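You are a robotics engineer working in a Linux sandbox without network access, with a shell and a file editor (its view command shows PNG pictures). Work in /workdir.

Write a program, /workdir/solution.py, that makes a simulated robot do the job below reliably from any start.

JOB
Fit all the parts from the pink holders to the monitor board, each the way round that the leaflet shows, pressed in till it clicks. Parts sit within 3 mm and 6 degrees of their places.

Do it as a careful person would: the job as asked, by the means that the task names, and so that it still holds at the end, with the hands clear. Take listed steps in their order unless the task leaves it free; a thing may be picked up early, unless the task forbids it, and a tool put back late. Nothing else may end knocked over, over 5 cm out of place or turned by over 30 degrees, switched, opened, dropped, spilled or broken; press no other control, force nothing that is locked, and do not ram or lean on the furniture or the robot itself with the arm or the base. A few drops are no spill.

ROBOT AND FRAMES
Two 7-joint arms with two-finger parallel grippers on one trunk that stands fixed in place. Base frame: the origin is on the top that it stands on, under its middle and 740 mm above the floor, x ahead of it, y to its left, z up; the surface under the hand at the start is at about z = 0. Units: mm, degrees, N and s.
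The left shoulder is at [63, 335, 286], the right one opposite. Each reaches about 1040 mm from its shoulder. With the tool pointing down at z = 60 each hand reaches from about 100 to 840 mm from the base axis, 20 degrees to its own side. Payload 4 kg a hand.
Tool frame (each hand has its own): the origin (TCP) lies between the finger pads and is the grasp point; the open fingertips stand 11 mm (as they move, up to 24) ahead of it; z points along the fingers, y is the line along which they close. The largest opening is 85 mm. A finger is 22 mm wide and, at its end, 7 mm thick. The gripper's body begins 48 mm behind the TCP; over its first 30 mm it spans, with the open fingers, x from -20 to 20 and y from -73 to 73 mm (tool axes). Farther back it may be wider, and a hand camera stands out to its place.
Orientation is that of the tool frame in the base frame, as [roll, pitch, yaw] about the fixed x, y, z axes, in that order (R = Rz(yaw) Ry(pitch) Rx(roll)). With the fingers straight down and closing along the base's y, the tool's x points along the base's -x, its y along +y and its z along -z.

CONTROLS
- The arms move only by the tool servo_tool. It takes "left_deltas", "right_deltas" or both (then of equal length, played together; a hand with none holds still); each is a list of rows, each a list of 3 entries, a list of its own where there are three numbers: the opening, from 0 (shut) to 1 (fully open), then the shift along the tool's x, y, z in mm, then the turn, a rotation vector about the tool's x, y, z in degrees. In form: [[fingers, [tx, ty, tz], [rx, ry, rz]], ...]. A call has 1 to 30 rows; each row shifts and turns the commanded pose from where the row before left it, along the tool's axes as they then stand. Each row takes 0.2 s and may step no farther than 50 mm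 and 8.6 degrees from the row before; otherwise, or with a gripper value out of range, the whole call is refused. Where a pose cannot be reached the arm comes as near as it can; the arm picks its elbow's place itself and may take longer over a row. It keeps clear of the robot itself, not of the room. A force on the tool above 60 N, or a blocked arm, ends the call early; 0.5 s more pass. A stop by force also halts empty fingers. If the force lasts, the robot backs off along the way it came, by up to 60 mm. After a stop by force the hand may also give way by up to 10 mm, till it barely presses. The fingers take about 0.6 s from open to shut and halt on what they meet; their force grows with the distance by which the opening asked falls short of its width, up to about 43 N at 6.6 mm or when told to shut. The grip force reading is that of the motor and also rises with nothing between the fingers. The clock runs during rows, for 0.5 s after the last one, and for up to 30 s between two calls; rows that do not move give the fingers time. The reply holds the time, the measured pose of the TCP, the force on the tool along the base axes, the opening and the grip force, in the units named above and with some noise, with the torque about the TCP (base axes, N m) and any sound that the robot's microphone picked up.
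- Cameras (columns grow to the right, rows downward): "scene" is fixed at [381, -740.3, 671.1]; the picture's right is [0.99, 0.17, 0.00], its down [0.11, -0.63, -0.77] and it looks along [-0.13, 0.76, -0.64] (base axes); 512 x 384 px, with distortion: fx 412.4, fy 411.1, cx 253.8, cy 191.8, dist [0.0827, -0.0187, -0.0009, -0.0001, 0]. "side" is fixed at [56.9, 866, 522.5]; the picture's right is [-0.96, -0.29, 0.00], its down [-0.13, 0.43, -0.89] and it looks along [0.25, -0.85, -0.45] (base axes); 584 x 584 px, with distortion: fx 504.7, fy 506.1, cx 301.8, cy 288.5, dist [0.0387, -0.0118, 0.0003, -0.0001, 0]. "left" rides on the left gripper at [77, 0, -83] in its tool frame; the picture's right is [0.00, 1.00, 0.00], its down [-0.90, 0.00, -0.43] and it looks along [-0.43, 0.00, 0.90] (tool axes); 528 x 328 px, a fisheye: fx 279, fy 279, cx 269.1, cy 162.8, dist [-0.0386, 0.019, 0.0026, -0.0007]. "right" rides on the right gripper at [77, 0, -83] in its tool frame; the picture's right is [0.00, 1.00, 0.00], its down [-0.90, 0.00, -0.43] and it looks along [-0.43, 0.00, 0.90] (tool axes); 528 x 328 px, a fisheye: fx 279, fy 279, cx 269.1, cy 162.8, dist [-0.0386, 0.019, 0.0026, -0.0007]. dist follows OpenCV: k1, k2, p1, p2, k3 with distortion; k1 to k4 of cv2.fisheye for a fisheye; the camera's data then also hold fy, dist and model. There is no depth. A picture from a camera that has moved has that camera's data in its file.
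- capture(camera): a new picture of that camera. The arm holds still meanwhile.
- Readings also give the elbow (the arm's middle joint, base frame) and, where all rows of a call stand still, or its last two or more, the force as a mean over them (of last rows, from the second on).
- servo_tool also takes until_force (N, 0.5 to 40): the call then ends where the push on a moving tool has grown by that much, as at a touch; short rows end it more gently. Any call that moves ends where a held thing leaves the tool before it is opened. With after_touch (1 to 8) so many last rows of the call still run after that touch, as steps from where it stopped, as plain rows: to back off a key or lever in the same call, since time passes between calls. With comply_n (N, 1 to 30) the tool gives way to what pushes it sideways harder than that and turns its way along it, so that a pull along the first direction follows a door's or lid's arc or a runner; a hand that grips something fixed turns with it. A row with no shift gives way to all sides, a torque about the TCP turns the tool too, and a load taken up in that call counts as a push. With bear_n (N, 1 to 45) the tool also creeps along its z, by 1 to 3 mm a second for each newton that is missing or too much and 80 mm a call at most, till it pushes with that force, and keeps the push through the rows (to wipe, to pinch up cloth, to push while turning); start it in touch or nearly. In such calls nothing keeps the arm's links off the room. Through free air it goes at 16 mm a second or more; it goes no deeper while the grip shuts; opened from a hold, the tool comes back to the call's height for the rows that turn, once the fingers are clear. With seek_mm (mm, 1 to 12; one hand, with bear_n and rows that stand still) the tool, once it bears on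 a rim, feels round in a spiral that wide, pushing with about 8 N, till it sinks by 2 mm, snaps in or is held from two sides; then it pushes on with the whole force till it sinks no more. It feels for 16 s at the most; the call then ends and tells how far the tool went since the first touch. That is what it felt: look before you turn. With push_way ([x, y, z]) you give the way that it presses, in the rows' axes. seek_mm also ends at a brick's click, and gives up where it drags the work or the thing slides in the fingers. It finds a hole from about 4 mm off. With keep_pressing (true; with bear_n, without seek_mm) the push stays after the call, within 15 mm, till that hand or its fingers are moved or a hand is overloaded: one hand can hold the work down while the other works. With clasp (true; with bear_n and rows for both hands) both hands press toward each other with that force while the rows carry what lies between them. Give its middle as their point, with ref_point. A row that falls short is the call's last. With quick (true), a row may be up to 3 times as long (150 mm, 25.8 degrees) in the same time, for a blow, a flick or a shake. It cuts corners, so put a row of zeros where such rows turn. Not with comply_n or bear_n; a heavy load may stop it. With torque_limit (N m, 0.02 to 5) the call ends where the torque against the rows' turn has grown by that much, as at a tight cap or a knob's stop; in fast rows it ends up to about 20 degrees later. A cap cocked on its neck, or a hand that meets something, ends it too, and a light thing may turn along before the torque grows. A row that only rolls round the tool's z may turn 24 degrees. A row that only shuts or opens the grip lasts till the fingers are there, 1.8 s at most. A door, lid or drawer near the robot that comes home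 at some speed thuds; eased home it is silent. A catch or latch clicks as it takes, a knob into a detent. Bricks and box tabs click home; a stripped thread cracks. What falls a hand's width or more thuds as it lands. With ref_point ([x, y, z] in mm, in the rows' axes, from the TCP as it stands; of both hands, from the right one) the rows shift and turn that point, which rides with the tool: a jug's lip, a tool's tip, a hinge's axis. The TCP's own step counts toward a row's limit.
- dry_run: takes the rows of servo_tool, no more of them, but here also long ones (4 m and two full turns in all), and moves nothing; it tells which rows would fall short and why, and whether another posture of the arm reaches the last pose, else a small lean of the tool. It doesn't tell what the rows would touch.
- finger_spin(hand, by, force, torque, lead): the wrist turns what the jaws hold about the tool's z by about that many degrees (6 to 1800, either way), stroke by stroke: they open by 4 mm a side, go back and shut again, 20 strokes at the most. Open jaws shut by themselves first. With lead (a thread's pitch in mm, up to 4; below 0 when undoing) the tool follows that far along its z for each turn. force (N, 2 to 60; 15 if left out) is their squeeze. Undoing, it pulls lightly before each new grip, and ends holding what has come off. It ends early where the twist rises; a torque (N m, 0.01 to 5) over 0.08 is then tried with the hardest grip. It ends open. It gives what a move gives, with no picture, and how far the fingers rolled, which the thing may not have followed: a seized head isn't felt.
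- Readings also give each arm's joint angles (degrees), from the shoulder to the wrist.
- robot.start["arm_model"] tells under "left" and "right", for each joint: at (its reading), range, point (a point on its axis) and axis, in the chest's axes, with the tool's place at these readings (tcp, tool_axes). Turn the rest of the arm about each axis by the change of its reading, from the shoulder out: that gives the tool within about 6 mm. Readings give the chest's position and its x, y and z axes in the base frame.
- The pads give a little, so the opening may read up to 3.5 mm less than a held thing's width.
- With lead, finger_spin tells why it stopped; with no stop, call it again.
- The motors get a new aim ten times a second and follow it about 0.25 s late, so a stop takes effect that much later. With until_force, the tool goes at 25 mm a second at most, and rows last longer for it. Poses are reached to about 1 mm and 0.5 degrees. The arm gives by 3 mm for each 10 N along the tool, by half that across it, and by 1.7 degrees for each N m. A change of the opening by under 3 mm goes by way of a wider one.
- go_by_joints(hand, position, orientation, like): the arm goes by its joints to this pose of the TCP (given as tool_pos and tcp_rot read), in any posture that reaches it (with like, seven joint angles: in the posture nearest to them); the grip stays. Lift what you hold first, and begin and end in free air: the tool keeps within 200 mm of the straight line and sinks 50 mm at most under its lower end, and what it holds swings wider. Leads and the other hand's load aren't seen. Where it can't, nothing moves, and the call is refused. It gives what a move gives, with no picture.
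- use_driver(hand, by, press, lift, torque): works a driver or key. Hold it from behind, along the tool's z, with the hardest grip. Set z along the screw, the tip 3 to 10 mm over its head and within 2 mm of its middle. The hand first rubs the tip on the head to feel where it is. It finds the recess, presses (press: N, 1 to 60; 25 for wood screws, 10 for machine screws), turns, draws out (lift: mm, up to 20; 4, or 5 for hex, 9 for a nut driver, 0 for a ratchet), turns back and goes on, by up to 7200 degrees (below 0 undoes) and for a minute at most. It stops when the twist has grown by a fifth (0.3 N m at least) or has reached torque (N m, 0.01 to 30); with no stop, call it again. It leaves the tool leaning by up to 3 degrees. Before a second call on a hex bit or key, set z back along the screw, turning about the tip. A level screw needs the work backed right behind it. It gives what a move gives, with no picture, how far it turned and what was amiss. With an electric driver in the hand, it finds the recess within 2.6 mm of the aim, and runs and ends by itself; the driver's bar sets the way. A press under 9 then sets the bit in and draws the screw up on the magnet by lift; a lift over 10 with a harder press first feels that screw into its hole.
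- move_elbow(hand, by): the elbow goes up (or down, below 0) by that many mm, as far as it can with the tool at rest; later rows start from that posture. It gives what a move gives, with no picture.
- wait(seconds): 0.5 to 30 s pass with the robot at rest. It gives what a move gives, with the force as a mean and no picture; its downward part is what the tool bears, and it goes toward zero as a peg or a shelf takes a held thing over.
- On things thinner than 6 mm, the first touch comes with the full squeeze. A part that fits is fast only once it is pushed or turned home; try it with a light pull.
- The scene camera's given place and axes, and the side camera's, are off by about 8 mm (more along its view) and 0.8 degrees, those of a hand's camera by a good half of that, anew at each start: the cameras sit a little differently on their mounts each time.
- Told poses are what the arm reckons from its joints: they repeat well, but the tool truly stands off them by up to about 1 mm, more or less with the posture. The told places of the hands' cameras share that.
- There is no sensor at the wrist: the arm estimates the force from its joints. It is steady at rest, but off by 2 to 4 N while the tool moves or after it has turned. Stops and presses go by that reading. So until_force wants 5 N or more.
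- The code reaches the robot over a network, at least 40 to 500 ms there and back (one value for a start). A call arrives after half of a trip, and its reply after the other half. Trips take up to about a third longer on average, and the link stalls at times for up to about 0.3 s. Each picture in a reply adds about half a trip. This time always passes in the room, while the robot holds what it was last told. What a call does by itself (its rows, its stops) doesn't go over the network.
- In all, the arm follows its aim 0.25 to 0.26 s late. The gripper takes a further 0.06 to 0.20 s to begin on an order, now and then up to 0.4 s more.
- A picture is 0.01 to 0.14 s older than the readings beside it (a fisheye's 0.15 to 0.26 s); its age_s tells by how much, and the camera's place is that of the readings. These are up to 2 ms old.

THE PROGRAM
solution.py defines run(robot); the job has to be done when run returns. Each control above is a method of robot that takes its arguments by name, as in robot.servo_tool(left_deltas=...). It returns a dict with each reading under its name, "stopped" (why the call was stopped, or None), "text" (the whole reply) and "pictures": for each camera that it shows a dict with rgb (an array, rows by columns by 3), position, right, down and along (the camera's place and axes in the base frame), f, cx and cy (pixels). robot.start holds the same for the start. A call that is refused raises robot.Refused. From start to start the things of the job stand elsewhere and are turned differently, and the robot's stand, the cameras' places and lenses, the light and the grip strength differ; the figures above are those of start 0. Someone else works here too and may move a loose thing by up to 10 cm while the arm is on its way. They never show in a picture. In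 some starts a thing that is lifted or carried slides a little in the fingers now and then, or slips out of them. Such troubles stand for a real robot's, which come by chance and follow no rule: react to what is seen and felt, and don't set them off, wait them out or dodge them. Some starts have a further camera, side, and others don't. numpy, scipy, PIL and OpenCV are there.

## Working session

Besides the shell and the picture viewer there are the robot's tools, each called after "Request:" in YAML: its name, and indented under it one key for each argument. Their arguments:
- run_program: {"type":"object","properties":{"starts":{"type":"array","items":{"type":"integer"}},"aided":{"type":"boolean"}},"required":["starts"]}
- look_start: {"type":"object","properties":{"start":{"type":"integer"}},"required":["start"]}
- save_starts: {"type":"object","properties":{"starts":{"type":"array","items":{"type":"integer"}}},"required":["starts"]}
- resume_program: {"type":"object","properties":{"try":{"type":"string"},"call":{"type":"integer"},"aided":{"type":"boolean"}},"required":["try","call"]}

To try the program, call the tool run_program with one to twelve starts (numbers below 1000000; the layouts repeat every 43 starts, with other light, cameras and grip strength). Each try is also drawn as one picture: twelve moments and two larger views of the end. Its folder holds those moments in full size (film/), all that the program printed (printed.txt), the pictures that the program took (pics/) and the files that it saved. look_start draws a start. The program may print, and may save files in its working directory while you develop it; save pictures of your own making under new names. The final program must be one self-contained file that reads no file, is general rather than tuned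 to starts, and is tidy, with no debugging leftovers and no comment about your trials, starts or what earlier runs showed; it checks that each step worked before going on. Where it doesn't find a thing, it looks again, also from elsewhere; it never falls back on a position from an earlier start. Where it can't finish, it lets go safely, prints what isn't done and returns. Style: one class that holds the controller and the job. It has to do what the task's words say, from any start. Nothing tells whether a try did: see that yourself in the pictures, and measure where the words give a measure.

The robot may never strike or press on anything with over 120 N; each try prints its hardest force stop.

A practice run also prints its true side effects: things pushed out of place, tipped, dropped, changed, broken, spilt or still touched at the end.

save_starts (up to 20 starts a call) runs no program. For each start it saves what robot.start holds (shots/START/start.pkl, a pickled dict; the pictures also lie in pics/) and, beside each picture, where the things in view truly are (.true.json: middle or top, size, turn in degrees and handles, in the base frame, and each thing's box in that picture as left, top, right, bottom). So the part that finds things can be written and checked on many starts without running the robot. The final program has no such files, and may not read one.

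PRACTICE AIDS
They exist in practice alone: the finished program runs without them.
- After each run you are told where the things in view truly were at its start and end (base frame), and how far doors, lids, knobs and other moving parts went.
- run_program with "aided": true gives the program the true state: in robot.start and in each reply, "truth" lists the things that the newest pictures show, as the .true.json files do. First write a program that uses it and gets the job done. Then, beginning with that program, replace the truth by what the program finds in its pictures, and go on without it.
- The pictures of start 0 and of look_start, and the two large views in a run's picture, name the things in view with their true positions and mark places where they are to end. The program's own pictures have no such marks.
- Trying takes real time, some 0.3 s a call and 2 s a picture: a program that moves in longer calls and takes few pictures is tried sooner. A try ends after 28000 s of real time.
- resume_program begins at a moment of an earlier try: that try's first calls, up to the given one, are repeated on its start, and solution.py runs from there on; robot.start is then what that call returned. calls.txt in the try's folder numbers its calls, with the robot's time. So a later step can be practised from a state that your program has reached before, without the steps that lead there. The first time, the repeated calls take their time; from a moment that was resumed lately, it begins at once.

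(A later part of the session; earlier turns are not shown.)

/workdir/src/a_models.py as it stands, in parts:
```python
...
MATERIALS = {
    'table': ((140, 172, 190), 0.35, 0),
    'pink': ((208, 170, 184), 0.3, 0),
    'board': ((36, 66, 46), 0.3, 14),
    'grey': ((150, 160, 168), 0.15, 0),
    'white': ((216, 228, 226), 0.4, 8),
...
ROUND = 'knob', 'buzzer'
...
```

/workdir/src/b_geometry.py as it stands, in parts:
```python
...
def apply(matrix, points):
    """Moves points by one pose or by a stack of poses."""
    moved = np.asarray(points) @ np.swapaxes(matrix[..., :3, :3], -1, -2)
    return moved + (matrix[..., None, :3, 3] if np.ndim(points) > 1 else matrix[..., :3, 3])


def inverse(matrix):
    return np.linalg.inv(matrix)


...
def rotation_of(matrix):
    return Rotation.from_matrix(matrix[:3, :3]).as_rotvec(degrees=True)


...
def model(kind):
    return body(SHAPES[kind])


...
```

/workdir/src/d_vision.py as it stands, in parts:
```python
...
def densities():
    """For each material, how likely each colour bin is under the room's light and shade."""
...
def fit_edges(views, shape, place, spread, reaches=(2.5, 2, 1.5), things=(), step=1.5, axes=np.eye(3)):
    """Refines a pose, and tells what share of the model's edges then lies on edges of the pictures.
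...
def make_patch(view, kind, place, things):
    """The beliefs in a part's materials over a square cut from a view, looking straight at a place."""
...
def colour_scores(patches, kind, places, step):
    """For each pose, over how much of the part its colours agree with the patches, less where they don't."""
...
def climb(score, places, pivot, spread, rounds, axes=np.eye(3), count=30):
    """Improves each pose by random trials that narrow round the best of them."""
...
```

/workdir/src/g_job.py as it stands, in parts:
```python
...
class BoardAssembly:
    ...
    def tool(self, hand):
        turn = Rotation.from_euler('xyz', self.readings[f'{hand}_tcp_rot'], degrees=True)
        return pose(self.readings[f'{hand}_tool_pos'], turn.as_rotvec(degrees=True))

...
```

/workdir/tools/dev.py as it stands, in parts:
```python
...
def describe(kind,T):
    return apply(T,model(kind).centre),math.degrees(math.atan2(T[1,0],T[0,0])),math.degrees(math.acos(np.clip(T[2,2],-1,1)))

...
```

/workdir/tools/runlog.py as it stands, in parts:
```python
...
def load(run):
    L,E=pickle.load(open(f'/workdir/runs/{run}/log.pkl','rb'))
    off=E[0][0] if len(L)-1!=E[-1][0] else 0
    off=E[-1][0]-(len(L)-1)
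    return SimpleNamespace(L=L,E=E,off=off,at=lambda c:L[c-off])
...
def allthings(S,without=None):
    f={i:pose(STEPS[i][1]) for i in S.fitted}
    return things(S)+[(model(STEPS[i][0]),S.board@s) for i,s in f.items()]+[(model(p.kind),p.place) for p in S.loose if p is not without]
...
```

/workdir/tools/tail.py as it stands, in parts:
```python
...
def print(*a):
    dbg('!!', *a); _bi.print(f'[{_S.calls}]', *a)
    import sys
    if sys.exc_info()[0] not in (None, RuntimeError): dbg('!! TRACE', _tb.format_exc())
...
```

```bash
cd /workdir && cat src/c_hand.py src/e_survey.py; cat x/held2.py; cat x/held.py
```

```text
# ---------------------------------------------------------------- arms and hands

SIDES = {'left': 1, 'right': -1}
OTHER = {'left': 'right', 'right': 'left'}
UPPER_ARM, FOREARM, HAND = 420.8, 314.4, 309.5
JOINT_SIGNS = {'left': np.array([-1, 1, 1, 1, 1, 1, 1]), 'right': np.array([1, 1, -1, 1, -1, 1, -1])}
JOINT_LIMITS = np.array([[-175, 175], [-126, 126], [-175, 175], [2, 145], [-175, 175], [-117, 117], [-175, 175]])
FULL_OPENING = 85
CAMERA = np.array([77, 0, -83])
CAMERA_AXIS = np.array([-0.43, 0, 0.903])
DOWN = pose(turn=(0, 180, 0))
HAND_BODY = [disc('black', 0, 0, 39, -140, -48), box('black', 84, 0, 44, 36, -119, -75),
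             box('black', 20, 0, 130, 94, -155, -135), disc('white', 0, 0, 47, -310, -155)]


def shoulder(hand):
    return np.array([60, 332 * SIDES[hand], 285.7])


def tip(opening):
    """How far the fingertips stand ahead of the TCP."""
    return math.sqrt(57.5 ** 2 - (opening / 2 - 5.7) ** 2) - 33


def facing(point, yaw, pitch, distance):
    """The tool pose, turned so from pointing down, at which the camera looks straight at a point."""
    turn = yawed(yaw) @ pose(turn=(0, pitch, 0)) @ DOWN
    return pose(point - apply(turn, CAMERA + distance * CAMERA_AXIS)) @ turn


def finger_solids(opening):
    """The two pads, their backs, and the links that carry them."""
    half, end = opening / 2, tip(opening)
    return [box('black', 0, side * (half + inner + thick / 2), width, thick, end - back, end - front)
            for inner, thick, width, back, front in (
                (0, 7.5, 22, 38, 0), (7.5, 6.5, 15, 38, 6.5), (0, 30, 36, 58, 36), (-3, 74 - half, 40, 100, 54))
            for side in (-1, 1)]


@lru_cache(None)
def hand_points(opening, step):
    """Points all over a hand in its tool frame, closest together on the fingers."""
    fingers = finger_solids(opening)
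    return np.vstack([shell(fingers[:4], step), shell(fingers[4:] + HAND_BODY[:2], step + 6), shell(HAND_BODY[2:], 25)])


@lru_cache(None)
def pad_points(opening):
    return shell(finger_solids(opening)[:2], 4)


def arm_at(hand, joints):
    """For rows of joint angles, the tool's poses and points along the middle of the arm."""
    angles = np.atleast_2d(joints) * JOINT_SIGNS[hand]
    upper = Rotation.from_euler('ZYZ', angles[:, :3], degrees=True)
    lower = upper * Rotation.from_euler('Y', angles[:, 3:4], degrees=True)
    last = lower * Rotation.from_euler('ZYZ', angles[:, 4:] + (0, 0, 180), degrees=True)
    elbow = shoulder(hand) + upper.apply((0, 0, UPPER_ARM))
    wrist = elbow + lower.apply((0, 0, FOREARM))
    tools = np.tile(np.eye(4), (len(angles), 1, 1))
    tools[:, :3, :3], tools[:, :3, 3] = last.as_matrix(), wrist + last.apply((0, 0, HAND))
    return tools, elbow[:, None] + np.linspace(0, 1, 9)[:, None] * (wrist - elbow)[:, None]


def postures(hand, tool):
    """The joint angles that put a hand at a pose, and how awkward each set is, the easiest first."""
    wrist = tool[:3, 3] - HAND * tool[:3, 2]
    span, axis = math.dist(wrist, shoulder(hand)), unit(wrist - shoulder(hand))
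    if not 200 < span < UPPER_ARM + FOREARM - 15 or abs(axis[2]) > 0.999:
        return np.zeros((0, 7)), np.zeros(0)
    along = (span ** 2 + UPPER_ARM ** 2 - FOREARM ** 2) / (2 * span)
    up, swivel = unit((0, 0, 1) - axis * axis[2]), np.radians(np.arange(-75, 76, 7.5))[:, None]
    radial = np.cos(swivel) * up + np.sin(swivel) * np.cross(axis, up)
    elbows = shoulder(hand) + along * axis + math.sqrt(UPPER_ARM ** 2 - along ** 2) * radial
    upper, lower = unit(elbows - shoulder(hand)), unit(wrist - elbows)
    hinge = unit(np.cross(upper, lower))

    def three_joints(turns):
        return np.c_[np.arctan2(turns[:, 1, 2], turns[:, 0, 2]), np.arccos(np.clip(turns[:, 2, 2], -1, 1)),
                     np.arctan2(turns[:, 2, 1], -turns[:, 2, 0])]

    angles = np.degrees(np.c_[
        three_joints(np.stack([np.cross(hinge, upper), hinge, upper], 2)), np.arccos((upper * lower).sum(1)),
        three_joints(np.stack([np.cross(hinge, lower), hinge, lower], 1) @ tool[:3, :3] * (-1, -1, 1))])
    angles = np.vstack([angles, angles * (1, -1, 1, 1, 1, 1, 1) + (180, 0, 180, 0, 0, 0, 0)])
    angles = np.vstack([angles, angles * (1, 1, 1, 1, 1, -1, 1) + (0, 0, 0, 0, 180, 0, 180)])
    angles = (angles * JOINT_SIGNS[hand] + 180) % 360 - 180
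    margin = np.minimum(angles - JOINT_LIMITS[:, 0], JOINT_LIMITS[:, 1] - angles)
    costs = (np.tile(swivel[:, 0] / 0.8, 4) ** 2 + (np.maximum(0, 1 - margin / 20) ** 2).sum(1) * 2
             + ((angles[:, [0, 2, 4]] / 130) ** 2).sum(1) + np.maximum(0, 1 - np.abs(angles[:, 5]) / 15)
             + np.maximum(0, 2.5 - angles[:, 3] / 25) ** 2)
    beside_other_arm = np.linalg.norm((np.linspace(tool[:3, 3], wrist, 7)[1:] - shoulder(OTHER[hand]))[:, :2], axis=1)
    costs += max(0, 25 - beside_other_arm.min() / 5) ** 2 * (tool[2, 3] < 300)
    order = [index for index in np.argsort(costs) if margin[index].min() > 3]
    return angles[order], costs[order]


# ---------------------------------------------------------------- maps of the bench

MAP_CORNER, MAP_SIZE = np.array([-150, -750]), np.array([950, 1500])


def height_map(things):
    """The height of the highest thing over each square mm of the bench."""
    heights = np.zeros(MAP_SIZE, np.float32)
    for shape, place in things:
        for solid in shape.solids:
            corners = apply(place, list(itertools.product(*zip(*solid[1:3]))))[:, :2] - MAP_CORNER
            low, high = (np.clip(end, 0, MAP_SIZE).astype(int) for end in (corners.min(0), corners.max(0) + 1))
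            area = heights[low[0]:high[0], low[1]:high[1]]
            cells = np.indices(area.shape).reshape(2, -1).T + low + MAP_CORNER + 0.5
            above = apply(inverse(place), np.c_[cells, np.full(len(cells), 2500)])
            depth = cast(body([solid]), above, np.broadcast_to(-place[2, :3], above.shape))[0]
            np.maximum(area, 2500 - depth.reshape(area.shape), out=area)
    return heights


def widened(heights, margin):
    return cv2.dilate(heights, cv2.getStructuringElement(cv2.MORPH_ELLIPSE, (2 * margin + 1,) * 2))


def height_at(heights, points):
    cells = np.clip(points[..., :2] - MAP_CORNER, 0, MAP_SIZE - 1).astype(int)
    return heights[cells[..., 0], cells[..., 1]]


def clearance(heights, points):
    """How far a set of points, or each of several sets, keeps above a height map."""
    return (points[..., 2] - height_at(heights, points)).min(-1, initial=1e3)


def bench_grid(step, height=0):
    """Points all over the bench; the height is a number or a map."""
    grid = np.dstack(np.meshgrid(np.arange(-20, 740, step), np.arange(-520, 600, step), indexing='ij')).astype(float)
    return np.dstack([grid, height_at(height, grid) if np.ndim(height) else np.full(grid.shape[:2], height)])


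def sharpness(view, points):
    """How many pixels of a view fall on a square mm of the bench at these points."""
    offsets = view.pose[:3, 3] - points
    return view.focal.prod() * offsets[..., 2] / np.linalg.norm(offsets, axis=-1) ** 3


def mosaic(views, grid, materials, things):
    """For each material, the share of the views that show it at each point of the grid."""
    total, weight = np.zeros((len(NAMES), *grid.shape[:2]), np.float32), np.full(grid.shape[:2], 0.05)
    for view in views:
        near = np.abs(grid - view.pose[:3, 3]).max(2) < 1.1 * view.pose[2, 3] + 50
        area = np.ix_(near.any(1), near.any(0))
        if near.any():
            layers, seen = beliefs(view, grid[area], materials, things)
            detail = sharpness(view, grid[area]) * seen
            weight[area] += detail
            for index in {TABLE, *materials}:
                total[index][area] += detail * np.maximum(layers[index], 0)
    return total / weight


def best_views(views, point, things, count=3):
    """The views that show a point in most detail."""
    def shows(view):
        offset, pixel = point - view.pose[:3, 3], project(view, point)
        return (offset @ view.pose[:3, 2] > 0 and (pixel > 12).all() and (pixel < np.array(view.rgb.shape[1::-1]) - 12).all()
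                and first_met(view, unit(offset)[None], things)[0][0] > np.linalg.norm(offset) - 20)
    return sorted(filter(shows, views), key=lambda view: -sharpness(view, point))[:count]


# ---------------------------------------------------------------- finding things

def match_slab(layer, step, inside, ring):
    """The pose, facing the robot, at which a rectangle best covers a layer and a ring round it does not.

    Both are given as (x from, x to, y from, y to). Also gives the difference in cover, at best 1.
    """
    reach = int(math.hypot(max(np.abs(ring[:2])), max(np.abs(ring[2:]))) / step) + 1
    cells = np.dstack(np.meshgrid(*[np.arange(-reach, reach + 1) * step] * 2, indexing='ij'))
    best = -1, None
    for yaw in np.arange(-135, -44, 1.5):
        x, y = np.moveaxis(cells @ yawed(yaw)[:2, :2], 2, 0)
        core, whole = (np.clip(np.minimum.reduce([x - a, b - x, y - c, d - y]) / step + 0.5, 0, 1)
                       for a, b, c, d in (inside, ring))
        kernel = core / core.sum() - (whole - core) / (whole - core).sum()
        scores = cv2.filter2D(layer, -1, kernel, borderType=cv2.BORDER_CONSTANT)
        if scores.max() > best[0]:
            best = scores.max(), yawed(yaw, bench_grid(step).reshape(-1, 3)[scores.argmax()])
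    return best[1], best[0]


def find_board(views):
    """The board's pose to a few mm, or None."""
    layer = mosaic(views, bench_grid(2.5, 15), {BOARD}, [(model('stand'), np.eye(4))])[BOARD]
    place, cover = match_slab(layer, 2.5, (-118, 118, -78, 78), (-138, 138, -98, 98))
    return place if cover > 0.3 else None


def find_holders(views, things):
    """The holders as (shape, pose) things; each is told from the other by its sockets."""
    grid = bench_grid(2.5, 5)
    layer, found = mosaic(views, grid, {PINK}, things)[PINK], []
    for _ in range(2):
        place, cover = match_slab(layer, 2.5, (-76, 76, -128, 128), (-90, 90, -142, 142))
        if cover > 0.3:
            layer[(np.abs(apply(inverse(place), grid)[..., :2]) < (80, 132)).all(2)] = 0
            near = best_views(views, place[:3, 3], things)
            fits = [(model(kind), *fit_edges(near, model(kind), place, LEVEL, (4, 3, 2, 1.5), things, 3))
                    for kind in ('wide holder', 'short holder')]
            found.append(max(fits, key=lambda fit: fit[2])[:2])
    return found


def find_bench(bare):
    """Which points of the grid are on the bench, from the layer of where it shows."""
    labels = ndimage.label(ndimage.binary_opening(bare > 0.4, iterations=2))[0]
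    return ndimage.grey_closing(ndimage.binary_fill_holes(labels == np.bincount(labels[labels > 0]).argmax()), 24)


def find_leaflet(views, bare, board):
    """The pose of the leaflet's sheet, from the patch beyond the board where it hides the bench; or None."""
    local = apply(inverse(board), bench_grid(2.5))
    layer = np.maximum(0, 1 - 2 * bare) * (np.abs(local[..., :2] - (0, 185)) < (440, 100)).all(2)
    place, cover = match_slab(layer, 2.5, (-210, 210, 0, 25), (-235, 235, -25, 25))
    if cover < 0.3:
        return None
    return fit_edges(views, model('sheet'), place @ pose(turn=(LEAFLET_SLOPE, 0, 0)), LEVEL, (4, 3, 2), step=4)[0]


def calibrate(views, board):
    """Corrects the places of one hand camera's views so that all show the same board.

    Gives the correction, the board's pose, and how many views showed the board.
    """
    corners, mount = np.array([(x, y, 20) for x in (-80, 80) for y in (-55, 55)]), np.eye(4)
    for reaches in ((9, 7, 5, 3, 2, 1.5), (6, 4, 2, 1.5)):
        sightings = []
        for view in views:
            place, share = fit_edges([view], model('board'), board, (10, 10, 10, 1, 1, 3), reaches, step=2.5)
            if share > 0.38:
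                weight = 200 / math.dist(view.pose[:3, 3], board[:3, 3])
                sightings.append((view.pose, apply(inverse(view.pose) @ place, corners), weight))

        def errors(x):
            wanted = apply(board @ yawed(x[8], (x[6], x[7], 0)), corners)
            return np.concatenate([x * np.r_[[0.05] * 3, [0.5] * 3, [0.02] * 3]] + [
                weight * (apply(eye @ pose(x[:3], x[3:6]), seen) - wanted).ravel() for eye, seen, weight in sightings])

        x = least_squares(errors, np.zeros(9), loss='cauchy').x
        mount, board = mount @ pose(x[:3], x[3:6]), board @ yawed(x[8], (x[6], x[7], 0))
        for view in views:
            view.pose = view.pose @ pose(x[:3], x[3:6])
    return mount, board, len(sightings)


def fit_part(views, kind, near, ground, things):
    """The part of this kind near a point, on the ground's height map or leaning on the things round it."""
    radius = np.linalg.norm(model(kind).size) / 2 + 3
    around = height_at(ground, near + radius * np.linspace(0, 1, 12)[:, None, None] * sphere(100))
    levels, counts = np.unique(around.round(1), return_counts=True)
    floors = list(levels[np.argsort(-counts)[:3]])
    floors += [level - PIN_LENGTH for level in floors if level in SOCKET_TOPS]
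    crowded = any(math.dist(place[:2, 3], near[:2]) < radius + shape.size.max() / 2 < 100 for shape, place in things)
    return search_pose(views, kind, near, floors, things, crowded or len(levels) > 1)


def likeness(views, kind, grid, bench, things):
    """How much each point of the grid looks like the middle of a blob in this kind's colours."""
    shape, points = model(kind), surface(kind, 1.2)
    shares = np.bincount(points.material, points.area, len(NAMES)) / points.area.sum()
    layers, cells = mosaic(views, grid, set(shape.material), things) * bench, math.sqrt(shape.area) / 2.5
    score = np.zeros(grid.shape[:2])
    for index in set(shape.material):
        inner, outer = (cv2.GaussianBlur(layers[index], (0, 0), cells * width) for width in (0.3, 0.9))
        score += np.minimum(2 * (inner - outer), shares[index])
    return cv2.GaussianBlur(score, (0, 0), 0.3 * cells)


def spot_part(views, kind, bench, ground, things, tries=5):
    """Looks all over the views for a part that is not yet among the things; None where there is none."""
    size, floor = model(kind).size, cv2.blur(widened(ground, 8), (15, 15))
    grids = np.array([bench_grid(2.5, floor + rise) for rise in np.arange(min(size) / 2 + 2, size[2], 18)])
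    score, best = np.array([likeness(views, kind, grid, bench, things) for grid in grids]), None
    for _ in range(tries):
        near, peak = grids.reshape(-1, 3)[score.argmax()], score.max()
        score[np.linalg.norm(grids[..., :2] - near[:2], axis=-1) < 10 + size.max() / 2] = 0
        chosen = best_views(views, near, things)
        if peak > 0.1 and chosen and (best is None or best.quality < 0.8):
            part = fit_part(chosen, kind, near, ground, things)
            if part.quality > (best.quality if best else 0.5):
                best = part
    return best


def find_in_socket(views, kind, seat, things):
    """The part that the views show standing in a socket, or None. It may have the socket's own colour."""
    views = best_views(views, apply(seat, model(kind).centre), things, 4) or views[:1]
    seen = track(views, kind, seat, (1, 1, 2, 2, 2, 2), things)
    return seen if seen.quality > 0.4 and sits(seen, seat, 8) else None
from runlog import *
D=pickle.load(open('x/held.pkl','rb')); ims=[]
for run,c,v,S,t in D:
    if 'fuse' not in S.held.kind: continue
    v.rgb=np.float32(v.rgb); v.smooth=np.sqrt(cv2.GaussianBlur(v.rgb,(0,0),0.5)+8); k=S.held.kind; P=v.tool@inverse(S.held.tool)
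    s=track([v],k,P,(1.5,.5,.8,1,5,1),allthings(S),v.tool[:3,:3]); mv=rotation_of(inverse(v.tool)@s.place@inverse(P)@v.tool)
    lean=grips(k)[S.held.key[1]].lean
    print(run,c,k[:3],'w',round(S.held.width),'lean',lean,'prior tilt %.0f'%describe(k,P)[2],'est %.0f'%describe(k,s.place)[2],'true',t['tilt'],'rot %.0f'%mv[1],'q %.2f e %.2f'%(s.quality,s.edges),'err prior',(describe(k,P)[0]-t['centre']).round(1),'est',(describe(k,s.place)[0]-t['centre']).round(1))
    if abs(mv[1])>12 and len(ims)<12: ims+= [overlay(v,model(k),P,260,22,f'{run} {c} prior'),overlay(v,model(k),s.place,260,22,'est'),crop(v,apply(P,model(k).centre),22,260)]
sheet(ims,6)
from runlog import *
import os
# collects every aim view with the state before it
out=[]
for run in sorted(os.listdir('runs')):
    if run[:3]<'024' or run=='025_start31' or not os.path.exists(f'runs/{run}/log.pkl'): continue
    R=load(run)
    for c,st in R.E:
        S=SimpleNamespace(**st)
        if S.held is None or c+2-R.off>=len(R.L): continue
        if R.at(c+1)[0]=='wait' and R.at(c+2)[0]=='capture' and R.at(c+2)[1]['camera']==S.held.hand:
            v=view_at(R,c+2); P=v.tool@inverse(S.held.tool); cen=apply(P,model(S.held.kind).centre)
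            ts=[t for t in v.truth if KIND.get(t['name'])==S.held.kind]
            if not ts: continue
            t=min(ts,key=lambda t:math.dist(t['centre'],cen))
            v.smooth=None; v.rgb=v.rgb.astype(np.float16)
            S.bench=None
            out.append((run,c+2,v,S,t))
pickle.dump(out,open('x/held.pkl','wb')); print(len(out)); print(out[0][4])
```

```bash
cd /workdir && nproc && free -g | head -2 && cat tools/runlog.py && grep -n "def describe" -A14 tools/dev.py && cat tools/tail.py && cat tools/o.sh tools/ov.sh
```

```text
2
               total        used        free      shared  buff/cache   available
Mem:               3           0           1           0           1           3
import sys; sys.path.insert(0,'/workdir/tools')
from dev import *
def load(run):
    L,E=pickle.load(open(f'/workdir/runs/{run}/log.pkl','rb'))
    off=E[0][0] if len(L)-1!=E[-1][0] else 0
    off=E[-1][0]-(len(L)-1)
    return SimpleNamespace(L=L,E=E,off=off,at=lambda c:L[c-off])
def state(R,c):
    return SimpleNamespace(**[e for e in R.E if e[0]<=c][-1][1])
def view_at(R,c):
    n,k,r=R.at(c); assert n=='capture',n
    h=k['camera']; l=R.at(c-1)[2]; S=SimpleNamespace(**R.E[-1][1])
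    m=S.mounts[h]; v=mkview(r['pictures'][h],l,np.r_[m[:3,3],np.radians(rotation_of(m))],h,S.table_colours[h]); v.tool=toolpose(l,h); v.truth=r.get('truth') or []
    return v
def things(S):
    return [(model('stand'), np.eye(4)), (model('bench'), S.board), (model('leaflet'), S.leaflet),(model('board'), S.board), *S.holders]
def crop(view,X,half,size=300,text='',gain=1.):
    eye=view.pose[:3,3]; z=unit(X-eye); x=unit(np.cross(view.pose[:3,1],z)); y=np.cross(z,x); g=(np.arange(size)+.5)/size*2*half-half
    im=np.clip(sample(view.rgb,project(view,X+g[None,:,None]*x+g[:,None,None]*y),cv2.INTER_CUBIC)*gain,0,255).astype(np.uint8)
    cv2.putText(im,text,(3,13),0,.42,(255,255,0),1); return im
def allthings(S,without=None):
    f={i:pose(STEPS[i][1]) for i in S.fitted}
    return things(S)+[(model(STEPS[i][0]),S.board@s) for i,s in f.items()]+[(model(p.kind),p.place) for p in S.loose if p is not without]
def readings(R,c):
    while not isinstance(R.at(c)[2],dict) or 'left_tool_pos' not in R.at(c)[2]: c-=1
    return R.at(c)[2]
43:def describe(kind,T):
44-    return apply(T,model(kind).centre),math.degrees(math.atan2(T[1,0],T[0,0])),math.degrees(math.acos(np.clip(T[2,2],-1,1)))
45-
46-def fixtures(T):
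47-    out={}
48-    B=[t for t in T if t['name']=='monitor main board'][0]
49-    for t in T:
50-        k={'monitor main board':'board','pink parts holder':'wide holder' if t['centre'][1]>B['centre'][1] else 'short holder'}.get(t['name'])
51-        if k and k not in out: out[k]=yawed(t['yaw'],np.array(t['centre'])*[1,1,0])
52-    return [(model(k),p) for k,p in out.items()]
53-def floors_at(things,c,r):
54-    g=np.dstack(np.meshgrid(*[np.arange(-r,r+1,2.)]*2)).reshape(-1,2); g=g[np.hypot(*g.T)<=r]+c[:2]
55-    H=np.zeros(len(g))
56-    for sh,p in things:
57-        H=np.maximum(H,100-cast(sh,apply(inverse(p),np.c_[g,np.full(len(g),100)]),np.tile(-p[2,:3],(len(g),1)))[0])


# ======== development harness
import pickle as _pk, time as _tm, builtins as _bi, os as _os, traceback as _tb, copy as _cp
np.set_printoptions(precision=1, suppress=True, linewidth=200)
_out = open('out.txt', 'w')
_S = SimpleNamespace(calls=0, log=[], events=[], job=None, truth={}, spent={}, t0=_tm.time())
def dbg(*a):
    _bi.print(f'[{_S.calls}]', *a, file=_out, flush=True)
def print(*a):
    dbg('!!', *a); _bi.print(f'[{_S.calls}]', *a)
    import sys
    if sys.exc_info()[0] not in (None, RuntimeError): dbg('!! TRACE', _tb.format_exc())
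class _Stop(BaseException): pass
_KIND={'cell sensing card':'card','display module':'display','purple controller module':'controller','silver knob':'knob','round black buzzer':'buzzer','red clock module':'clock','blue relay':'relay','red blade fuse':'red fuse','yellow blade fuse':'yellow fuse','orange terminal plug':'orange plug','green terminal plug':'green plug'}
class _Proxy:
    def __init__(s, r):
        s.r, s.start, s.Refused = r, r.start, r.Refused
    def __getattr__(s, name):
        def f(**k):
            _S.calls += 1
            t0 = _tm.time()
            try: rep = getattr(s.r, name)(**k)
            except s.r.Refused as e:
                _S.log.append((name, k, str(e))); dbg('REFUSED', name, str(e)[:200], k.get('position'), k.get('like')); raise
            _S.log.append((name, k, {a: b for a, b in rep.items() if a != 'text'}))
            e = _S.spent.setdefault(name, [0, 0]); e[0] += 1; e[1] = round(e[1] + _tm.time() - t0, 1)
            if name == 'capture': _S.truth = rep.get('truth') or []
            h = k.get('hand') or next((h for h in SIDES if h + '_deltas' in k), None)
            if h:
                o = {a: (np.round(b, 2).tolist() if a == 'push_way' else b) for a, b in k.items() if a not in ('hand', 'position', 'orientation', 'like', h + '_deltas')}
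                extra = [str(b) for a, b in rep.items() if 'went since' in a or a == h + '_mean force']
                dbg('   ', name[:5], h[0], o or '', 't', rep['t'], rep[h + '_tool_pos'], 'F', rep[h + '_ft_force'], 'op', rep[h + '_opening'], rep[h + '_grasp_force'],
                    *extra, 'HEARD ' + rep['heard'] if 'heard' in rep else '', (rep['stopped'] or '')[11:90],
                    np.array(rep[h + '_joint angles']).round().astype(int) if name[0] == 'g' else '')
            elif 'heard' in rep: dbg('    HEARD', name, rep['heard'])
            return rep
        return f
def _desc(kind, T):
    c = apply(T, model(kind).centre); s = f"{c} yaw {math.degrees(math.atan2(T[1,0],T[0,0])):.1f} tilt {math.degrees(math.acos(np.clip(T[2,2],-1,1))):.0f}"
    ts = [t for t in _S.truth if _KIND.get(t['name']) == kind]
    if ts:
        t = min(ts, key=lambda t: math.dist(t['centre'], c)); s += f" | err {c - t['centre']} yaw {t['yaw']} tilt {t['tilt']}"
    return s
def _wrap(name, show):
    g = globals(); f = g[name]
    def w(*a, **k):
        t = _tm.time(); r = f(*a, **k); txt = show(r, *a)
        if txt: dbg('  ', name, txt, '%.1fs' % (_tm.time() - t))
        return r
    g[name] = w
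def _part(r, views, kind, *a):
    return f'{kind} none' if r is None else f'{kind} q {r.quality:.2f} e {r.edges:.2f} {_desc(kind, r.place)}'
_wrap('spot_part', _part); _wrap('fit_part', _part)
_wrap('track', lambda r, views, kind, place, *a: _part(r, views, kind) + f' moved {apply(inverse(place) @ r.place, model(kind).centre) - model(kind).centre} {rotation_of(inverse(place) @ r.place)}')
_wrap('calibrate', lambda r, *a: f'{r[0][:3,3]} {rotation_of(r[0])} board {r[1][:2,3]} n {r[2]}')
_wrap('pin_spin', lambda r, *a: f'{r}')
def _wrapm(name, show, before=None):
    f = getattr(BoardAssembly, name)
    def w(self, *a, **k):
        if before: before(self, *a)
        t = _tm.time(); r = f(self, *a, **k); txt = show and show(self, r, *a)
        if txt: dbg('  ', name, txt, '%.1fs' % (_tm.time() - t))
        return r
    setattr(BoardAssembly, name, w)
def _tilt(T): return round(math.degrees(math.acos(np.clip(-T[2, 2], -1, 1))))
_wrapm('choose_grip', lambda s, r, *a: 'NONE' if r[0] is None else f"direct {r[1]} {r[0].hand} cost {r[0].cost:.1f} w {r[0].width:.0f} lean {grips(r[0].kind)[r[0].key[1]].lean} tilts {_tilt(r[0].source @ r[0].tool)} {_tilt(r[0].target @ r[0].tool)} open {r[0].opening} tip {apply(r[0].tool, [0, 0, tip(r[0].width)])} to {r[0].target[:3,3]}")
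_wrapm('refit_board', lambda s, r, *a: 'NONE' if r is None else f'{r[:3,3]} {rotation_of(yawed(90) @ r).round(2).tolist()}')
_wrapm('press', lambda s, r, T, *a: f'{s.clicked} off {s.tool(s.held.hand)[:3,3] - T[:3,3]}', lambda s, T, *a: dbg('   seated', T[:3, 3], 'off', s.tool(s.held.hand)[:3,3] - T[:3,3], rotation_of(s.tool(s.held.hand) @ inverse(T))))
_KEEP = 'pressed openings parked mounts table_colours board bench leaflet held holders loose fitted surveys doubtful'.split()
def _state(s, *a):
    _S.events.append((_S.calls, _cp.deepcopy({k: getattr(s, k) for k in _KEEP})))
def _attempt(s, step, *a):
    if STOP and len(s.fitted) >= STOP: raise _Stop
    _state(s); dbg('=====', step, STEPS[step][0], 'real %.0f s' % (_tm.time() - _S.t0))
_wrapm('attempt', None, _attempt); _wrapm('insert', None, _state); _wrapm('pick_up', None, _state); _wrapm('aim', None, _state)
_wrapm('drag', lambda s, r, *a: f'DRAG {r}'); _wrapm('settle', lambda s, r, *a: f'SETTLE {r}')
_wrapm('review', None, lambda s: (_state(s), dbg('===== review')))
_wrapm('survey', lambda s, r: f'leaflet {s.leaflet[:2,3]} holders {[p[:2,3] for _, p in s.holders]} parts {len(s.loose)}')
def run(robot):
    proxy = _Proxy(robot)
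    if RESUME and robot.start['t'] > 1:
        proxy.start = dict(robot.start, pictures=_pk.load(open(f'/workdir/shots/{int(RESUME[0].split("start")[1])}/start.pkl', 'rb'))['pictures'])
    job = _S.job = BoardAssembly(proxy)
    _S.log.append(('start', {}, {a: b for a, b in robot.start.items() if a != 'pictures'}))
    if RESUME and robot.start['t'] > 1:
        events = _pk.load(open(f'/workdir/runs/{RESUME[0]}/log.pkl', 'rb'))[1]
        _S.calls, state = [e for e in events if e[0] == RESUME[1]][0]
        job.__dict__.update(state); job.fitted = set(job.fitted); job.pressed |= job.fitted; job.room = room_among(job.things())
    if FIRST: STEPS[:] = [STEPS[i] for i in FIRST] + [s for i, s in enumerate(STEPS) if i not in FIRST]; KINDS[:] = [k for k, _ in STEPS]
    try: job.run()
    except _Stop: pass
    except Exception:
        dbg(_tb.format_exc()); raise
    finally:
        _state(job); dbg('real %.0f s' % (_tm.time() - _S.t0), _S.spent); _pk.dump((_S.log, _S.events), open('log.pkl', 'wb'))
#!/bin/bash
# o.sh RUN FROM TO : condensed log between calls
awk -v a=$2 -v b=$3 '{n=substr($1,2)+0; if (n>=a && n<=b) print}' /workdir/runs/$1/out.txt | grep -v "${4:- go_by}" | sed -e 's/  */ /g' -e "s/row [0-9]* ([a-z]* hand): //" -e 's/the force on the tool changed.*/TOUCH/' | cut -c1-200
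#!/bin/bash
# ov.sh RUN : overview, one line per attempt
grep -E "=====|!!|press |choose|^\[[0-9]*\] real|pin_spin|DRAG|SETTLE" /workdir/runs/$1/out.txt | sed -e 's/  */ /g' -e 's/choose_grip direct //' -e 's/ tip \[.*//' -e 's/ real \([0-9]*\) s$/ \1s/' -e 's/ [0-9]*\.[0-9]s$//' -e 's/ open [0-9.]*//' | awk '/=====/{printf "\n%s", $0; next} {sub(/^\[[0-9]*\]/,""); printf " |%s", $0} END{print ""}' | sed -e 's/===== //' -e 's/True/T/g' -e 's/False/F/g' | cut -c1-${2:-230}
```

```bash
cd /workdir && cat > x/held3.py <<'EOF'
from runlog import *
import sys, dev
W=float(sys.argv[1]); dark=float(sys.argv[2])
if dark:
    for m in ('red','yellow','orange','green','blue'):
        c,d,g=MATERIALS[m]; MATERIALS[m]=(c,dark,g)
    densities.cache_clear()
def track2(views, kind, place, spread, things, axes=np.eye(3)):
    shape = model(kind)
    patches = [make_patch(view, kind, apply(place, shape.centre), things) for view in views]
    def score(trials):
        shifts = apply(trials, shape.centre) - apply(place, shape.centre)
        turns = Rotation.from_matrix(trials[:, :3, :3] @ place[:3, :3].T).as_rotvec(degrees=True)
        astray = np.c_[shifts @ axes, turns @ axes] / np.maximum(spread, 0.5)
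        return colour_scores(patches, kind, trials, 1.2) - W * (astray ** 2).sum(1)
    found = climb(score, np.array([place] * 3), shape.centre, spread, 7, axes)
    results = []
    for start, bonus in ((place, 0.08), (found[0][found[1].argmax()], 0)):
        fitted, share = fit_edges(views, shape, start, spread, (3, 2, 1.5), things, axes=axes)
        results.append(SimpleNamespace(kind=kind, place=fitted, quality=score(fitted[None])[0] + share + bonus, edges=share))
    return max(results, key=lambda part: part.quality)
D=pickle.load(open('x/held.pkl','rb')); out=[]
for run,c,v,S,t in D:
    v.rgb=np.float32(v.rgb); v.smooth=np.sqrt(cv2.GaussianBlur(v.rgb,(0,0),0.5)+8); k=S.held.kind; P=v.tool@inverse(S.held.tool)
    s=track2([v],k,P,(1.5,.5,.8,1,5,0.01 if k in ROUND else 1),allthings(S),v.tool[:3,:3]); mv=rotation_of(inverse(v.tool)@s.place@inverse(P)@v.tool)
    d=describe(k,s.place); p=describe(k,P)
    out.append((run,c,k,d[0]-t['centre'],d[2]-t['tilt'],p[0]-t['centre'],p[2]-t['tilt'],mv[1],s.quality,s.edges,t['tilt']))
    v.rgb=v.smooth=None
pickle.dump(out,open(f'x/h3_{W}_{dark}.pkl','wb'))
EOF
(time tools/py x/held3.py 0 0) 2>&1 | grep real & (tools/py x/held3.py 0.01 0) ; wait; (tools/py x/held3.py 0 0.15 &  tools/py x/held3.py 0.01 0.15; wait); ls x/h3*
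```

```text
real	1m0.445s
x/h3_0.01_0.0.pkl
x/h3_0.01_0.15.pkl
x/h3_0.0_0.0.pkl
x/h3_0.0_0.15.pkl
```

```bash
cd /workdir && (tools/py x/held3.py 0.004 0.15 &  tools/py x/held3.py 0.02 0.15; wait); cat > x/held4.py <<'EOF'
import pickle,glob,numpy as np
for f in sorted(glob.glob('x/h3_*.pkl')):
    D=pickle.load(open(f,'rb'))
    te=np.abs([d[4] for d in D]); ce=np.array([np.linalg.norm(d[3]) for d in D]); fu=np.array(['fuse' in d[2] for d in D])
    print(f, 'tilt err >3:',(te>3).sum(),'>5:',(te>5).sum(),'>10:',(te>10).sum(),'mean %.2f'%te.mean(),'| centre>2:',(ce>2).sum(),'>3:',(ce>3).sum(),'mean %.2f'%ce.mean(),'| fuse tilt mean %.2f'%te[fu].mean(),'edges<.25',sum(d[9]<.25 for d in D))
te=np.abs([d[6] for d in D]); print('prior',(te>3).sum(),(te>5).sum(),(te>10).sum())
import sys
D=pickle.load(open(sys.argv[1],'rb'))
for d in D:
    if abs(d[4])>4.5 or abs(d[6])>7: print(d[0],d[1],d[2],'tilt err %.0f prior %.0f true %d rot %.0f q %.2f e %.2f'%(d[4],d[6],d[10],d[7],d[8],d[9]),d[3].round(1))
EOF
tools/py x/held4.py x/h3_0.01_0.15.pkl
```

```text
x/h3_0.004_0.15.pkl tilt err >3: 50 >5: 18 >10: 7 mean 2.44 | centre>2: 72 >3: 23 mean 1.38 | fuse tilt mean 2.23 edges<.25 0
x/h3_0.01_0.0.pkl tilt err >3: 50 >5: 19 >10: 7 mean 2.44 | centre>2: 74 >3: 21 mean 1.38 | fuse tilt mean 2.26 edges<.25 0
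x/h3_0.01_0.15.pkl tilt err >3: 50 >5: 20 >10: 7 mean 2.44 | centre>2: 72 >3: 22 mean 1.38 | fuse tilt mean 2.27 edges<.25 0
x/h3_0.02_0.15.pkl tilt err >3: 48 >5: 19 >10: 7 mean 2.44 | centre>2: 73 >3: 22 mean 1.38 | fuse tilt mean 2.28 edges<.25 1
x/h3_0.0_0.0.pkl tilt err >3: 54 >5: 25 >10: 12 mean 2.59 | centre>2: 87 >3: 33 mean 1.44 | fuse tilt mean 2.94 edges<.25 0
x/h3_0.0_0.15.pkl tilt err >3: 53 >5: 23 >10: 9 mean 2.51 | centre>2: 83 >3: 37 mean 1.46 | fuse tilt mean 2.29 edges<.25 0
prior 49 23 10
024_start16 571 yellow fuse tilt err -6 prior -12 true 12 rot 6 q 1.03 e 0.68 [0.1 0.3 0.6]
024_start16 575 yellow fuse tilt err -5 prior -6 true 6 rot -1 q 0.88 e 0.41 [1.  2.5 0.6]
024_start16 590 yellow fuse tilt err -6 prior -11 true 11 rot 5 q 0.90 e 0.42 [0.3 2.6 1.2]
024_start16 594 yellow fuse tilt err -5 prior -6 true 6 rot -1 q 0.89 e 0.39 [0.8 1.8 1.6]
024_start20 284 clock tilt err -6 prior -7 true 7 rot 1 q 1.09 e 0.58 [-0.2  0.9  4. ]
024_start27 341 knob tilt err -1 prior -9 true 9 rot -8 q 0.69 e 0.47 [-0.3  0.6 -1.9]
025_start34 339 buzzer tilt err -177 prior -178 true 178 rot -1 q 0.84 e 0.30 [-1.3  0.8 -8.3]
025_start34 343 buzzer tilt err -178 prior -179 true 179 rot -0 q 0.79 e 0.34 [-1.2  1.2 -7.7]
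025_start34 369 buzzer tilt err -179 prior -180 true 180 rot 0 q 0.92 e 0.34 [-0.1  0.7 -7.9]
025_start34 373 buzzer tilt err -178 prior -179 true 179 rot -1 q 0.84 e 0.33 [ 0.5  0.4 -6.5]
025_start35 471 relay tilt err -6 prior -8 true 8 rot 2 q 0.96 e 0.43 [ 1.2  3.3 -0.5]
025_start35 475 relay tilt err -6 prior -6 true 6 rot -1 q 1.00 e 0.52 [ 1.2  3.  -0.5]
025_start35 680 yellow fuse tilt err -6 prior -20 true 20 rot 14 q 0.77 e 0.49 [-2.4  0.8 -3.3]
026_start20 583 yellow fuse tilt err -28 prior -28 true 28 rot 0 q 0.77 e 0.30 [ 4.1 -1.4 -0.3]
026_start23 645 orange plug tilt err 6 prior 0 true 0 rot 5 q 0.74 e 0.51 [-2.1 -1.5 -0.5]
026_start23 649 orange plug tilt err -5 prior -6 true 6 rot -1 q 0.59 e 0.47 [-3.9 -0.9 -0.6]
026_start4 278 controller tilt err 5 prior 0 true 0 rot -5 q 0.85 e 0.50 [ 0.9 -0.5 -0.8]
026_start40 522 red fuse tilt err -17 prior -20 true 20 rot 4 q 0.88 e 0.44 [-0.7 -0.  -2.1]
026_start6 517 red fuse tilt err 5 prior -2 true 2 rot -7 q 0.79 e 0.53 [-0.3  1.5  0.8]
026_start8 139 card tilt err -20 prior -21 true 21 rot -0 q 0.33 e 0.31 [  0.6  -1.8 -12. ]
026_start8 143 card tilt err -8 prior -8 true 8 rot 0 q 0.56 e 0.55 [  1.   -5.3 -12.2]
026_start8 154 card tilt err -6 prior -8 true 8 rot -2 q 0.56 e 0.54 [ -0.2  -6.4 -11.5]
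026_start8 158 card tilt err -5 prior -6 true 6 rot -1 q 0.57 e 0.59 [  0.1  -6.6 -12.3]
```

```bash
cd /workdir && grep -h '!!' runs/02[456]_start*/out.txt | grep -v "All parts" | sed -e 's/^\[[0-9]*\] !! //' | sort | uniq -c | sort -rn | head -50; grep -c SETTLE runs/02[456]_start*/out.txt | grep -v ":0"; grep -h SETTLE runs/02[456]_start*/out.txt | awk '{print $4}' | sort | uniq -c
```

```text
     15 card: it is not in sight
     12 red fuse: the fingers cannot get at it
     12 controller: the arm finds no way
     11 yellow fuse: the arm finds no way
      3 yellow fuse: it is in its socket but has not clicked
      3 card: it slipped out of the fingers
      2 yellow fuse: it is not where it was
      2 red fuse: the fingers missed it
      2 orange plug: it slipped out of the fingers
      2 controller: it slipped out of the fingers
      2 buzzer: it slipped out of the fingers
      1 yellow fuse: the fingers missed it
      1 yellow fuse: it slipped out of the fingers
      1 relay: the hand has no room to put it there
      1 red fuse: something is in the way
      1 red fuse: it is in its socket but has not clicked
      1 putting a part aside: the arm finds no way
      1 putting a part aside: it slipped out of the fingers
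      1 parking the left hand: the arm finds no way
      1 orange plug: it is in its socket but has not clicked
      1 knob: it is not where it was
      1 knob: it is in its socket but has not clicked
      1 controller: the fingers missed it
      1 controller: it is not where it was
      1 controller: it has moved
      1 clock: the arm finds no way
      1 clock: it slipped out of the fingers
      1 card: the hand has no room to put it there
      1 card: it is in its socket but has not clicked
      1 card: it does not show clearly between the fingers
      1 buzzer: the fingers missed it
      1 buzzer: the arm finds no way
      1 buzzer: it is not where it was
      1 Not fitted: yellow fuse.
      1 Not fitted: yellow fuse, orange plug, green plug.
      1 Not fitted: red fuse, yellow fuse, orange plug, green plug.
      1 Not fitted: controller, clock, buzzer, knob, relay, relay, red fuse, yellow fuse, orange plug, green plug.
      1 Not fitted: clock, buzzer, knob, relay, relay, red fuse, yellow fuse, orange plug, green plug.
      1 Not fitted: card, display, controller, clock, buzzer, knob, relay, relay, red fuse, yellow fuse, orange plug, green plug.
runs/024_start27/out.txt:2
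runs/025_start12/out.txt:1
runs/025_start25/out.txt:1
runs/025_start35/out.txt:1
runs/026_start2/out.txt:1
runs/026_start23/out.txt:2
runs/026_start31/out.txt:1
runs/026_start40/out.txt:1
runs/026_start6/out.txt:4
runs/026_start8/out.txt:2
     16 True
```

```bash
cd /workdir && cat x/tilts2.py; tools/py x/tilts.py 026 | tail -30; tools/py x/tilts2.py 026 | tail -40
```

```text
from runlog import *
import os,collections,sys
rows=[]
for run in sorted(os.listdir('runs')):
    if run[:3]<sys.argv[1] or run=='025_start31' or not os.path.exists(f'runs/{run}/log.pkl'): continue
    R=load(run); aims=[(c,SimpleNamespace(**s)) for c,s in R.E if s['held'] is not None and c+2-R.off<len(R.L) and R.at(c+1)[0]=='wait' and R.at(c+2)[0]=='capture']
    for c,S in aims:
        k=S.held.kind; h=S.held.hand
        nxt=next((d for d in range(c+3,min(c+14,R.off+len(R.L))) if R.at(d)[0]=='capture'),None)
        if nxt is None: continue
        seeks=[d for d in range(c+3,nxt) if 'seek_mm' in R.at(d)[1]]
        if not any('bear_n' in R.at(d)[1] for d in range(c+3,nxt)): continue
        snap=[d for d in range(c+3,nxt) if isinstance(R.at(d)[2],dict) and 'snap' in R.at(d)[2].get('heard','')]
        T0=toolpose(readings(R,c+3),h); T=toolpose(readings(R,snap[0] if snap else nxt),h); P0=T0@inverse(S.held.tool); P=T@inverse(S.held.tool); cen=apply(P,model(k).centre)
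        ts=[t for t in R.at(nxt)[2].get('truth',[]) if KIND.get(t['name'])==k and math.dist(t['centre'][:2],cen[:2])<12]
        d9=next(d for d in range(c+3,nxt) if 'bear_n' in R.at(d)[1])
        rows.append((k,bool(seeks),bool(snap),ts[0]['tilt'] if ts else -1,rotation_of(T@inverse(T0))@S.board[:3,:3],(P[:3,3]-P0[:3,3])@S.board[:3,:3],T0[2,3]-toolpose(readings(R,d9),h)[2,3]-2.5,run[1:].replace('start',''),c,round(S.held.width)))
for k in dict.fromkeys(KINDS):
    v=[r for r in rows if r[0]==k]; s=[r for r in v if r[1]]
    print(k,len(v),'seek',len(s),'no click',sum(not r[2] for r in v),'mean tip shift (all clicked)',np.mean([r[5][:2] for r in v if r[2]],0),np.std([r[5][:2] for r in v if r[2]],0))
    if k in('relay','clock','controller'):
      for r in s: print('    ',r[2],'tilt',r[3],'rot',r[4].round(1),'tip',r[5].round(1),'sunk9 %.1f'%r[6],*r[7:])
card 36 final [ 6 23  6  0  1] aim [ 8 15 12  1]
      4 2 26_4 210 0.0 8 14 False True
display 12 final [4 4 2 1 1] aim [7 4 1]
      4 2 26_6 196 -7.5 80 18 False True
      3 1 26_4 245 0.0 36 11 True True
controller 12 final [3 5 2 1 1] aim [1 4 3 2 1 0 1]
      4 4 26_20 231 22.5 52 11 True True
      3 1 26_18 226 -15.0 52 11 True True
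clock 12 final [4 3 2 2 1] aim [4 3 1 4]
      4 3 26_40 270 -7.5 38 11 True True
      3 3 26_20 268 7.5 34 14 False True
      3 3 26_2 268 15.0 34 11 True True
buzzer 12 final [2 6 2 2] aim [0 0 4 5 3]
      3 4 26_20 345 0.0 22 9 False False
      3 4 26_2 315 0.0 22 14 False False
knob 12 final [12] aim [1 8 3]
relay 24 final [4 9 6 1 2 1 1] aim [ 2 10 10  1  0  0  0  1]
      6 3 26_8 577 0.0 15 11 True True
      5 1 26_40 425 0.0 15 22 False True
      4 2 26_18 384 0.0 15 14 False True
      4 2 26_1 383 0.0 15 18 False True
      3 1 26_31 429 -15.0 15 11 True True
red fuse 11 final [2 8 1] aim [2 1 5 1 0 2]
yellow fuse 11 final [3 4 4] aim [1 1 2 3 4]
orange plug 10 final [1 6 1 1 0 1] aim [2 5 3]
      5 1 26_8 835 -30.0 12 18 False False
      3 2 26_20 655 0.0 13 14 False True
green plug 11 final [3 6 2] aim [0 6 5]
controller 12 seek 10 no click 0 mean tip shift (all clicked) [0.38 0.41] [0.5  0.43]
     True tilt 1 rot [ 0.6  0.2 -0.2] tip [ 0.  -0.1 -9.2] sunk9 2.7 26_1 228 52
     True tilt 3 rot [ 0.8  0.4 -0. ] tip [ 0.4  1.  -8.3] sunk9 1.8 26_18 226 52
     True tilt 1 rot [-0.5  0.1  0.3] tip [ 1.3  0.1 -7.2] sunk9 2.1 26_2 232 28
     True tilt 4 rot [ 0.9  0.1 -0.4] tip [ 1.  -0.2 -8.5] sunk9 1.4 26_20 231 52
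     True tilt 1 rot [ 0.1 -0.6  1.2] tip [-0.3  0.2 -8.1] sunk9 2.7 26_23 229 28
     True tilt 0 rot [-0.2 -0.3 -0.1] tip [ 0.3  0.9 -8.4] sunk9 2.0 26_31 233 52
     True tilt 2 rot [0.1 0.6 0.4] tip [ 0.5  0.7 -9.4] sunk9 2.0 26_4 280 52
     True tilt 1 rot [ 0.4 -0.2 -0.2] tip [ 0.4  0.9 -7.9] sunk9 2.8 26_6 233 52
     True tilt 0 rot [ 0.2 -0.8 -0.5] tip [ 0.6  0.7 -9. ] sunk9 1.0 26_7 315 52
     True tilt 0 rot [ 0.1 -1.1 -0.8] tip [-0.   0.4 -8.8] sunk9 0.9 26_8 381 52
clock 12 seek 8 no click 0 mean tip shift (all clicked) [ 1.01 -0.14] [0.27 0.68]
     True tilt 2 rot [ 0.8  0.3 -0.4] tip [ 1.5  0.2 -7.8] sunk9 0.1 26_1 265 34
     True tilt 3 rot [-0.1  0.3 -0. ] tip [ 1.4 -0.7 -7.7] sunk9 0.4 26_2 268 34
     True tilt 3 rot [0.7 0.7 0.5] tip [ 0.8  0.5 -7.8] sunk9 0.1 26_20 268 34
     True tilt 1 rot [ 0.4 -0.3  0.8] tip [ 1.  -0.4 -7.5] sunk9 1.0 26_3 321 34
     True tilt 2 rot [ 0.1  0.5 -0.4] tip [ 1.   1.  -8.2] sunk9 -0.9 26_31 272 34
     True tilt 0 rot [ 0.7 -0.2  0.1] tip [ 0.7 -0.6 -9.7] sunk9 2.8 26_4 317 34
     True tilt 4 rot [ 1.5 -1.1  0.4] tip [ 0.5 -1.6 -8. ] sunk9 0.4 26_40 270 38
     True tilt 0 rot [0.4 0.1 0.3] tip [ 1.1  0.1 -9.4] sunk9 1.0 26_6 272 34
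buzzer 13 seek 5 no click 1 mean tip shift (all clicked) [-0.09  0.32] [0.48 0.39]
knob 5 seek 0 no click 0 mean tip shift (all clicked) [0.2 0.6] [0.24 0.54]
relay 24 seek 13 no click 0 mean tip shift (all clicked) [ 0.88 -0.26] [0.78 1.2 ]
     True tilt 4 rot [-0.2  1.9  0.7] tip [  0.8   0.3 -10.7] sunk9 3.3 26_1 383 15
     True tilt 1 rot [ 1.8 -0.2  0.3] tip [ 2.2 -0.4 -8.6] sunk9 -1.8 26_1 420 15
     True tilt 4 rot [0.6 2.5 0.2] tip [ 1.4  0.2 -9.6] sunk9 -0.3 26_18 384 15
     True tilt 2 rot [1.5 0.2 0.5] tip [ 0.2  0.3 -9.4] sunk9 2.2 26_18 422 15
     True tilt 1 rot [ 0.5 -1.  -0.6] tip [ 0.3  0.6 -9.3] sunk9 1.7 26_2 384 15
     True tilt 2 rot [-0.1  0.  -1.6] tip [ 1.2  0.6 -8.2] sunk9 1.9 26_2 420 15
     True tilt 2 rot [-0.5  0.  -0.3] tip [ 1.9 -0.9 -8.8] sunk9 -1.3 26_20 447 15
     True tilt 1 rot [ 1.  -1.   0.7] tip [ 2.7  0.3 -9.7] sunk9 2.9 26_3 440 15
     True tilt 3 rot [-0.9  2.9  0.4] tip [ 1.9  1.5 -8.9] sunk9 2.5 26_31 429 15
     True tilt 5 rot [-0.7  4.1 -0.2] tip [ 1.1  0.  -9.4] sunk9 1.7 26_40 425 15
     True tilt 0 rot [-2.   0.9  2. ] tip [-0.6 -0.  -8.7] sunk9 1.2 26_6 388 23
     True tilt 0 rot [ 0.2 -1.5 -0.1] tip [ -0.3  -5.1 -12.3] sunk9 2.5 26_7 500 15
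     True tilt 6 rot [ 1.5 -3.9  0.5] tip [ 1.3 -1.4 -7.1] sunk9 0.3 26_8 577 15
red fuse 12 seek 2 no click 1 mean tip shift (all clicked) [ 0.12 -0.01] [0.41 0.56]
yellow fuse 14 seek 6 no click 3 mean tip shift (all clicked) [0.13 0.39] [0.52 1.4 ]
orange plug 11 seek 4 no click 1 mean tip shift (all clicked) [-0.03  0.01] [0.65 0.79]
green plug 11 seek 10 no click 0 mean tip shift (all clicked) [-0.62 -0.14] [0.86 0.89]
```

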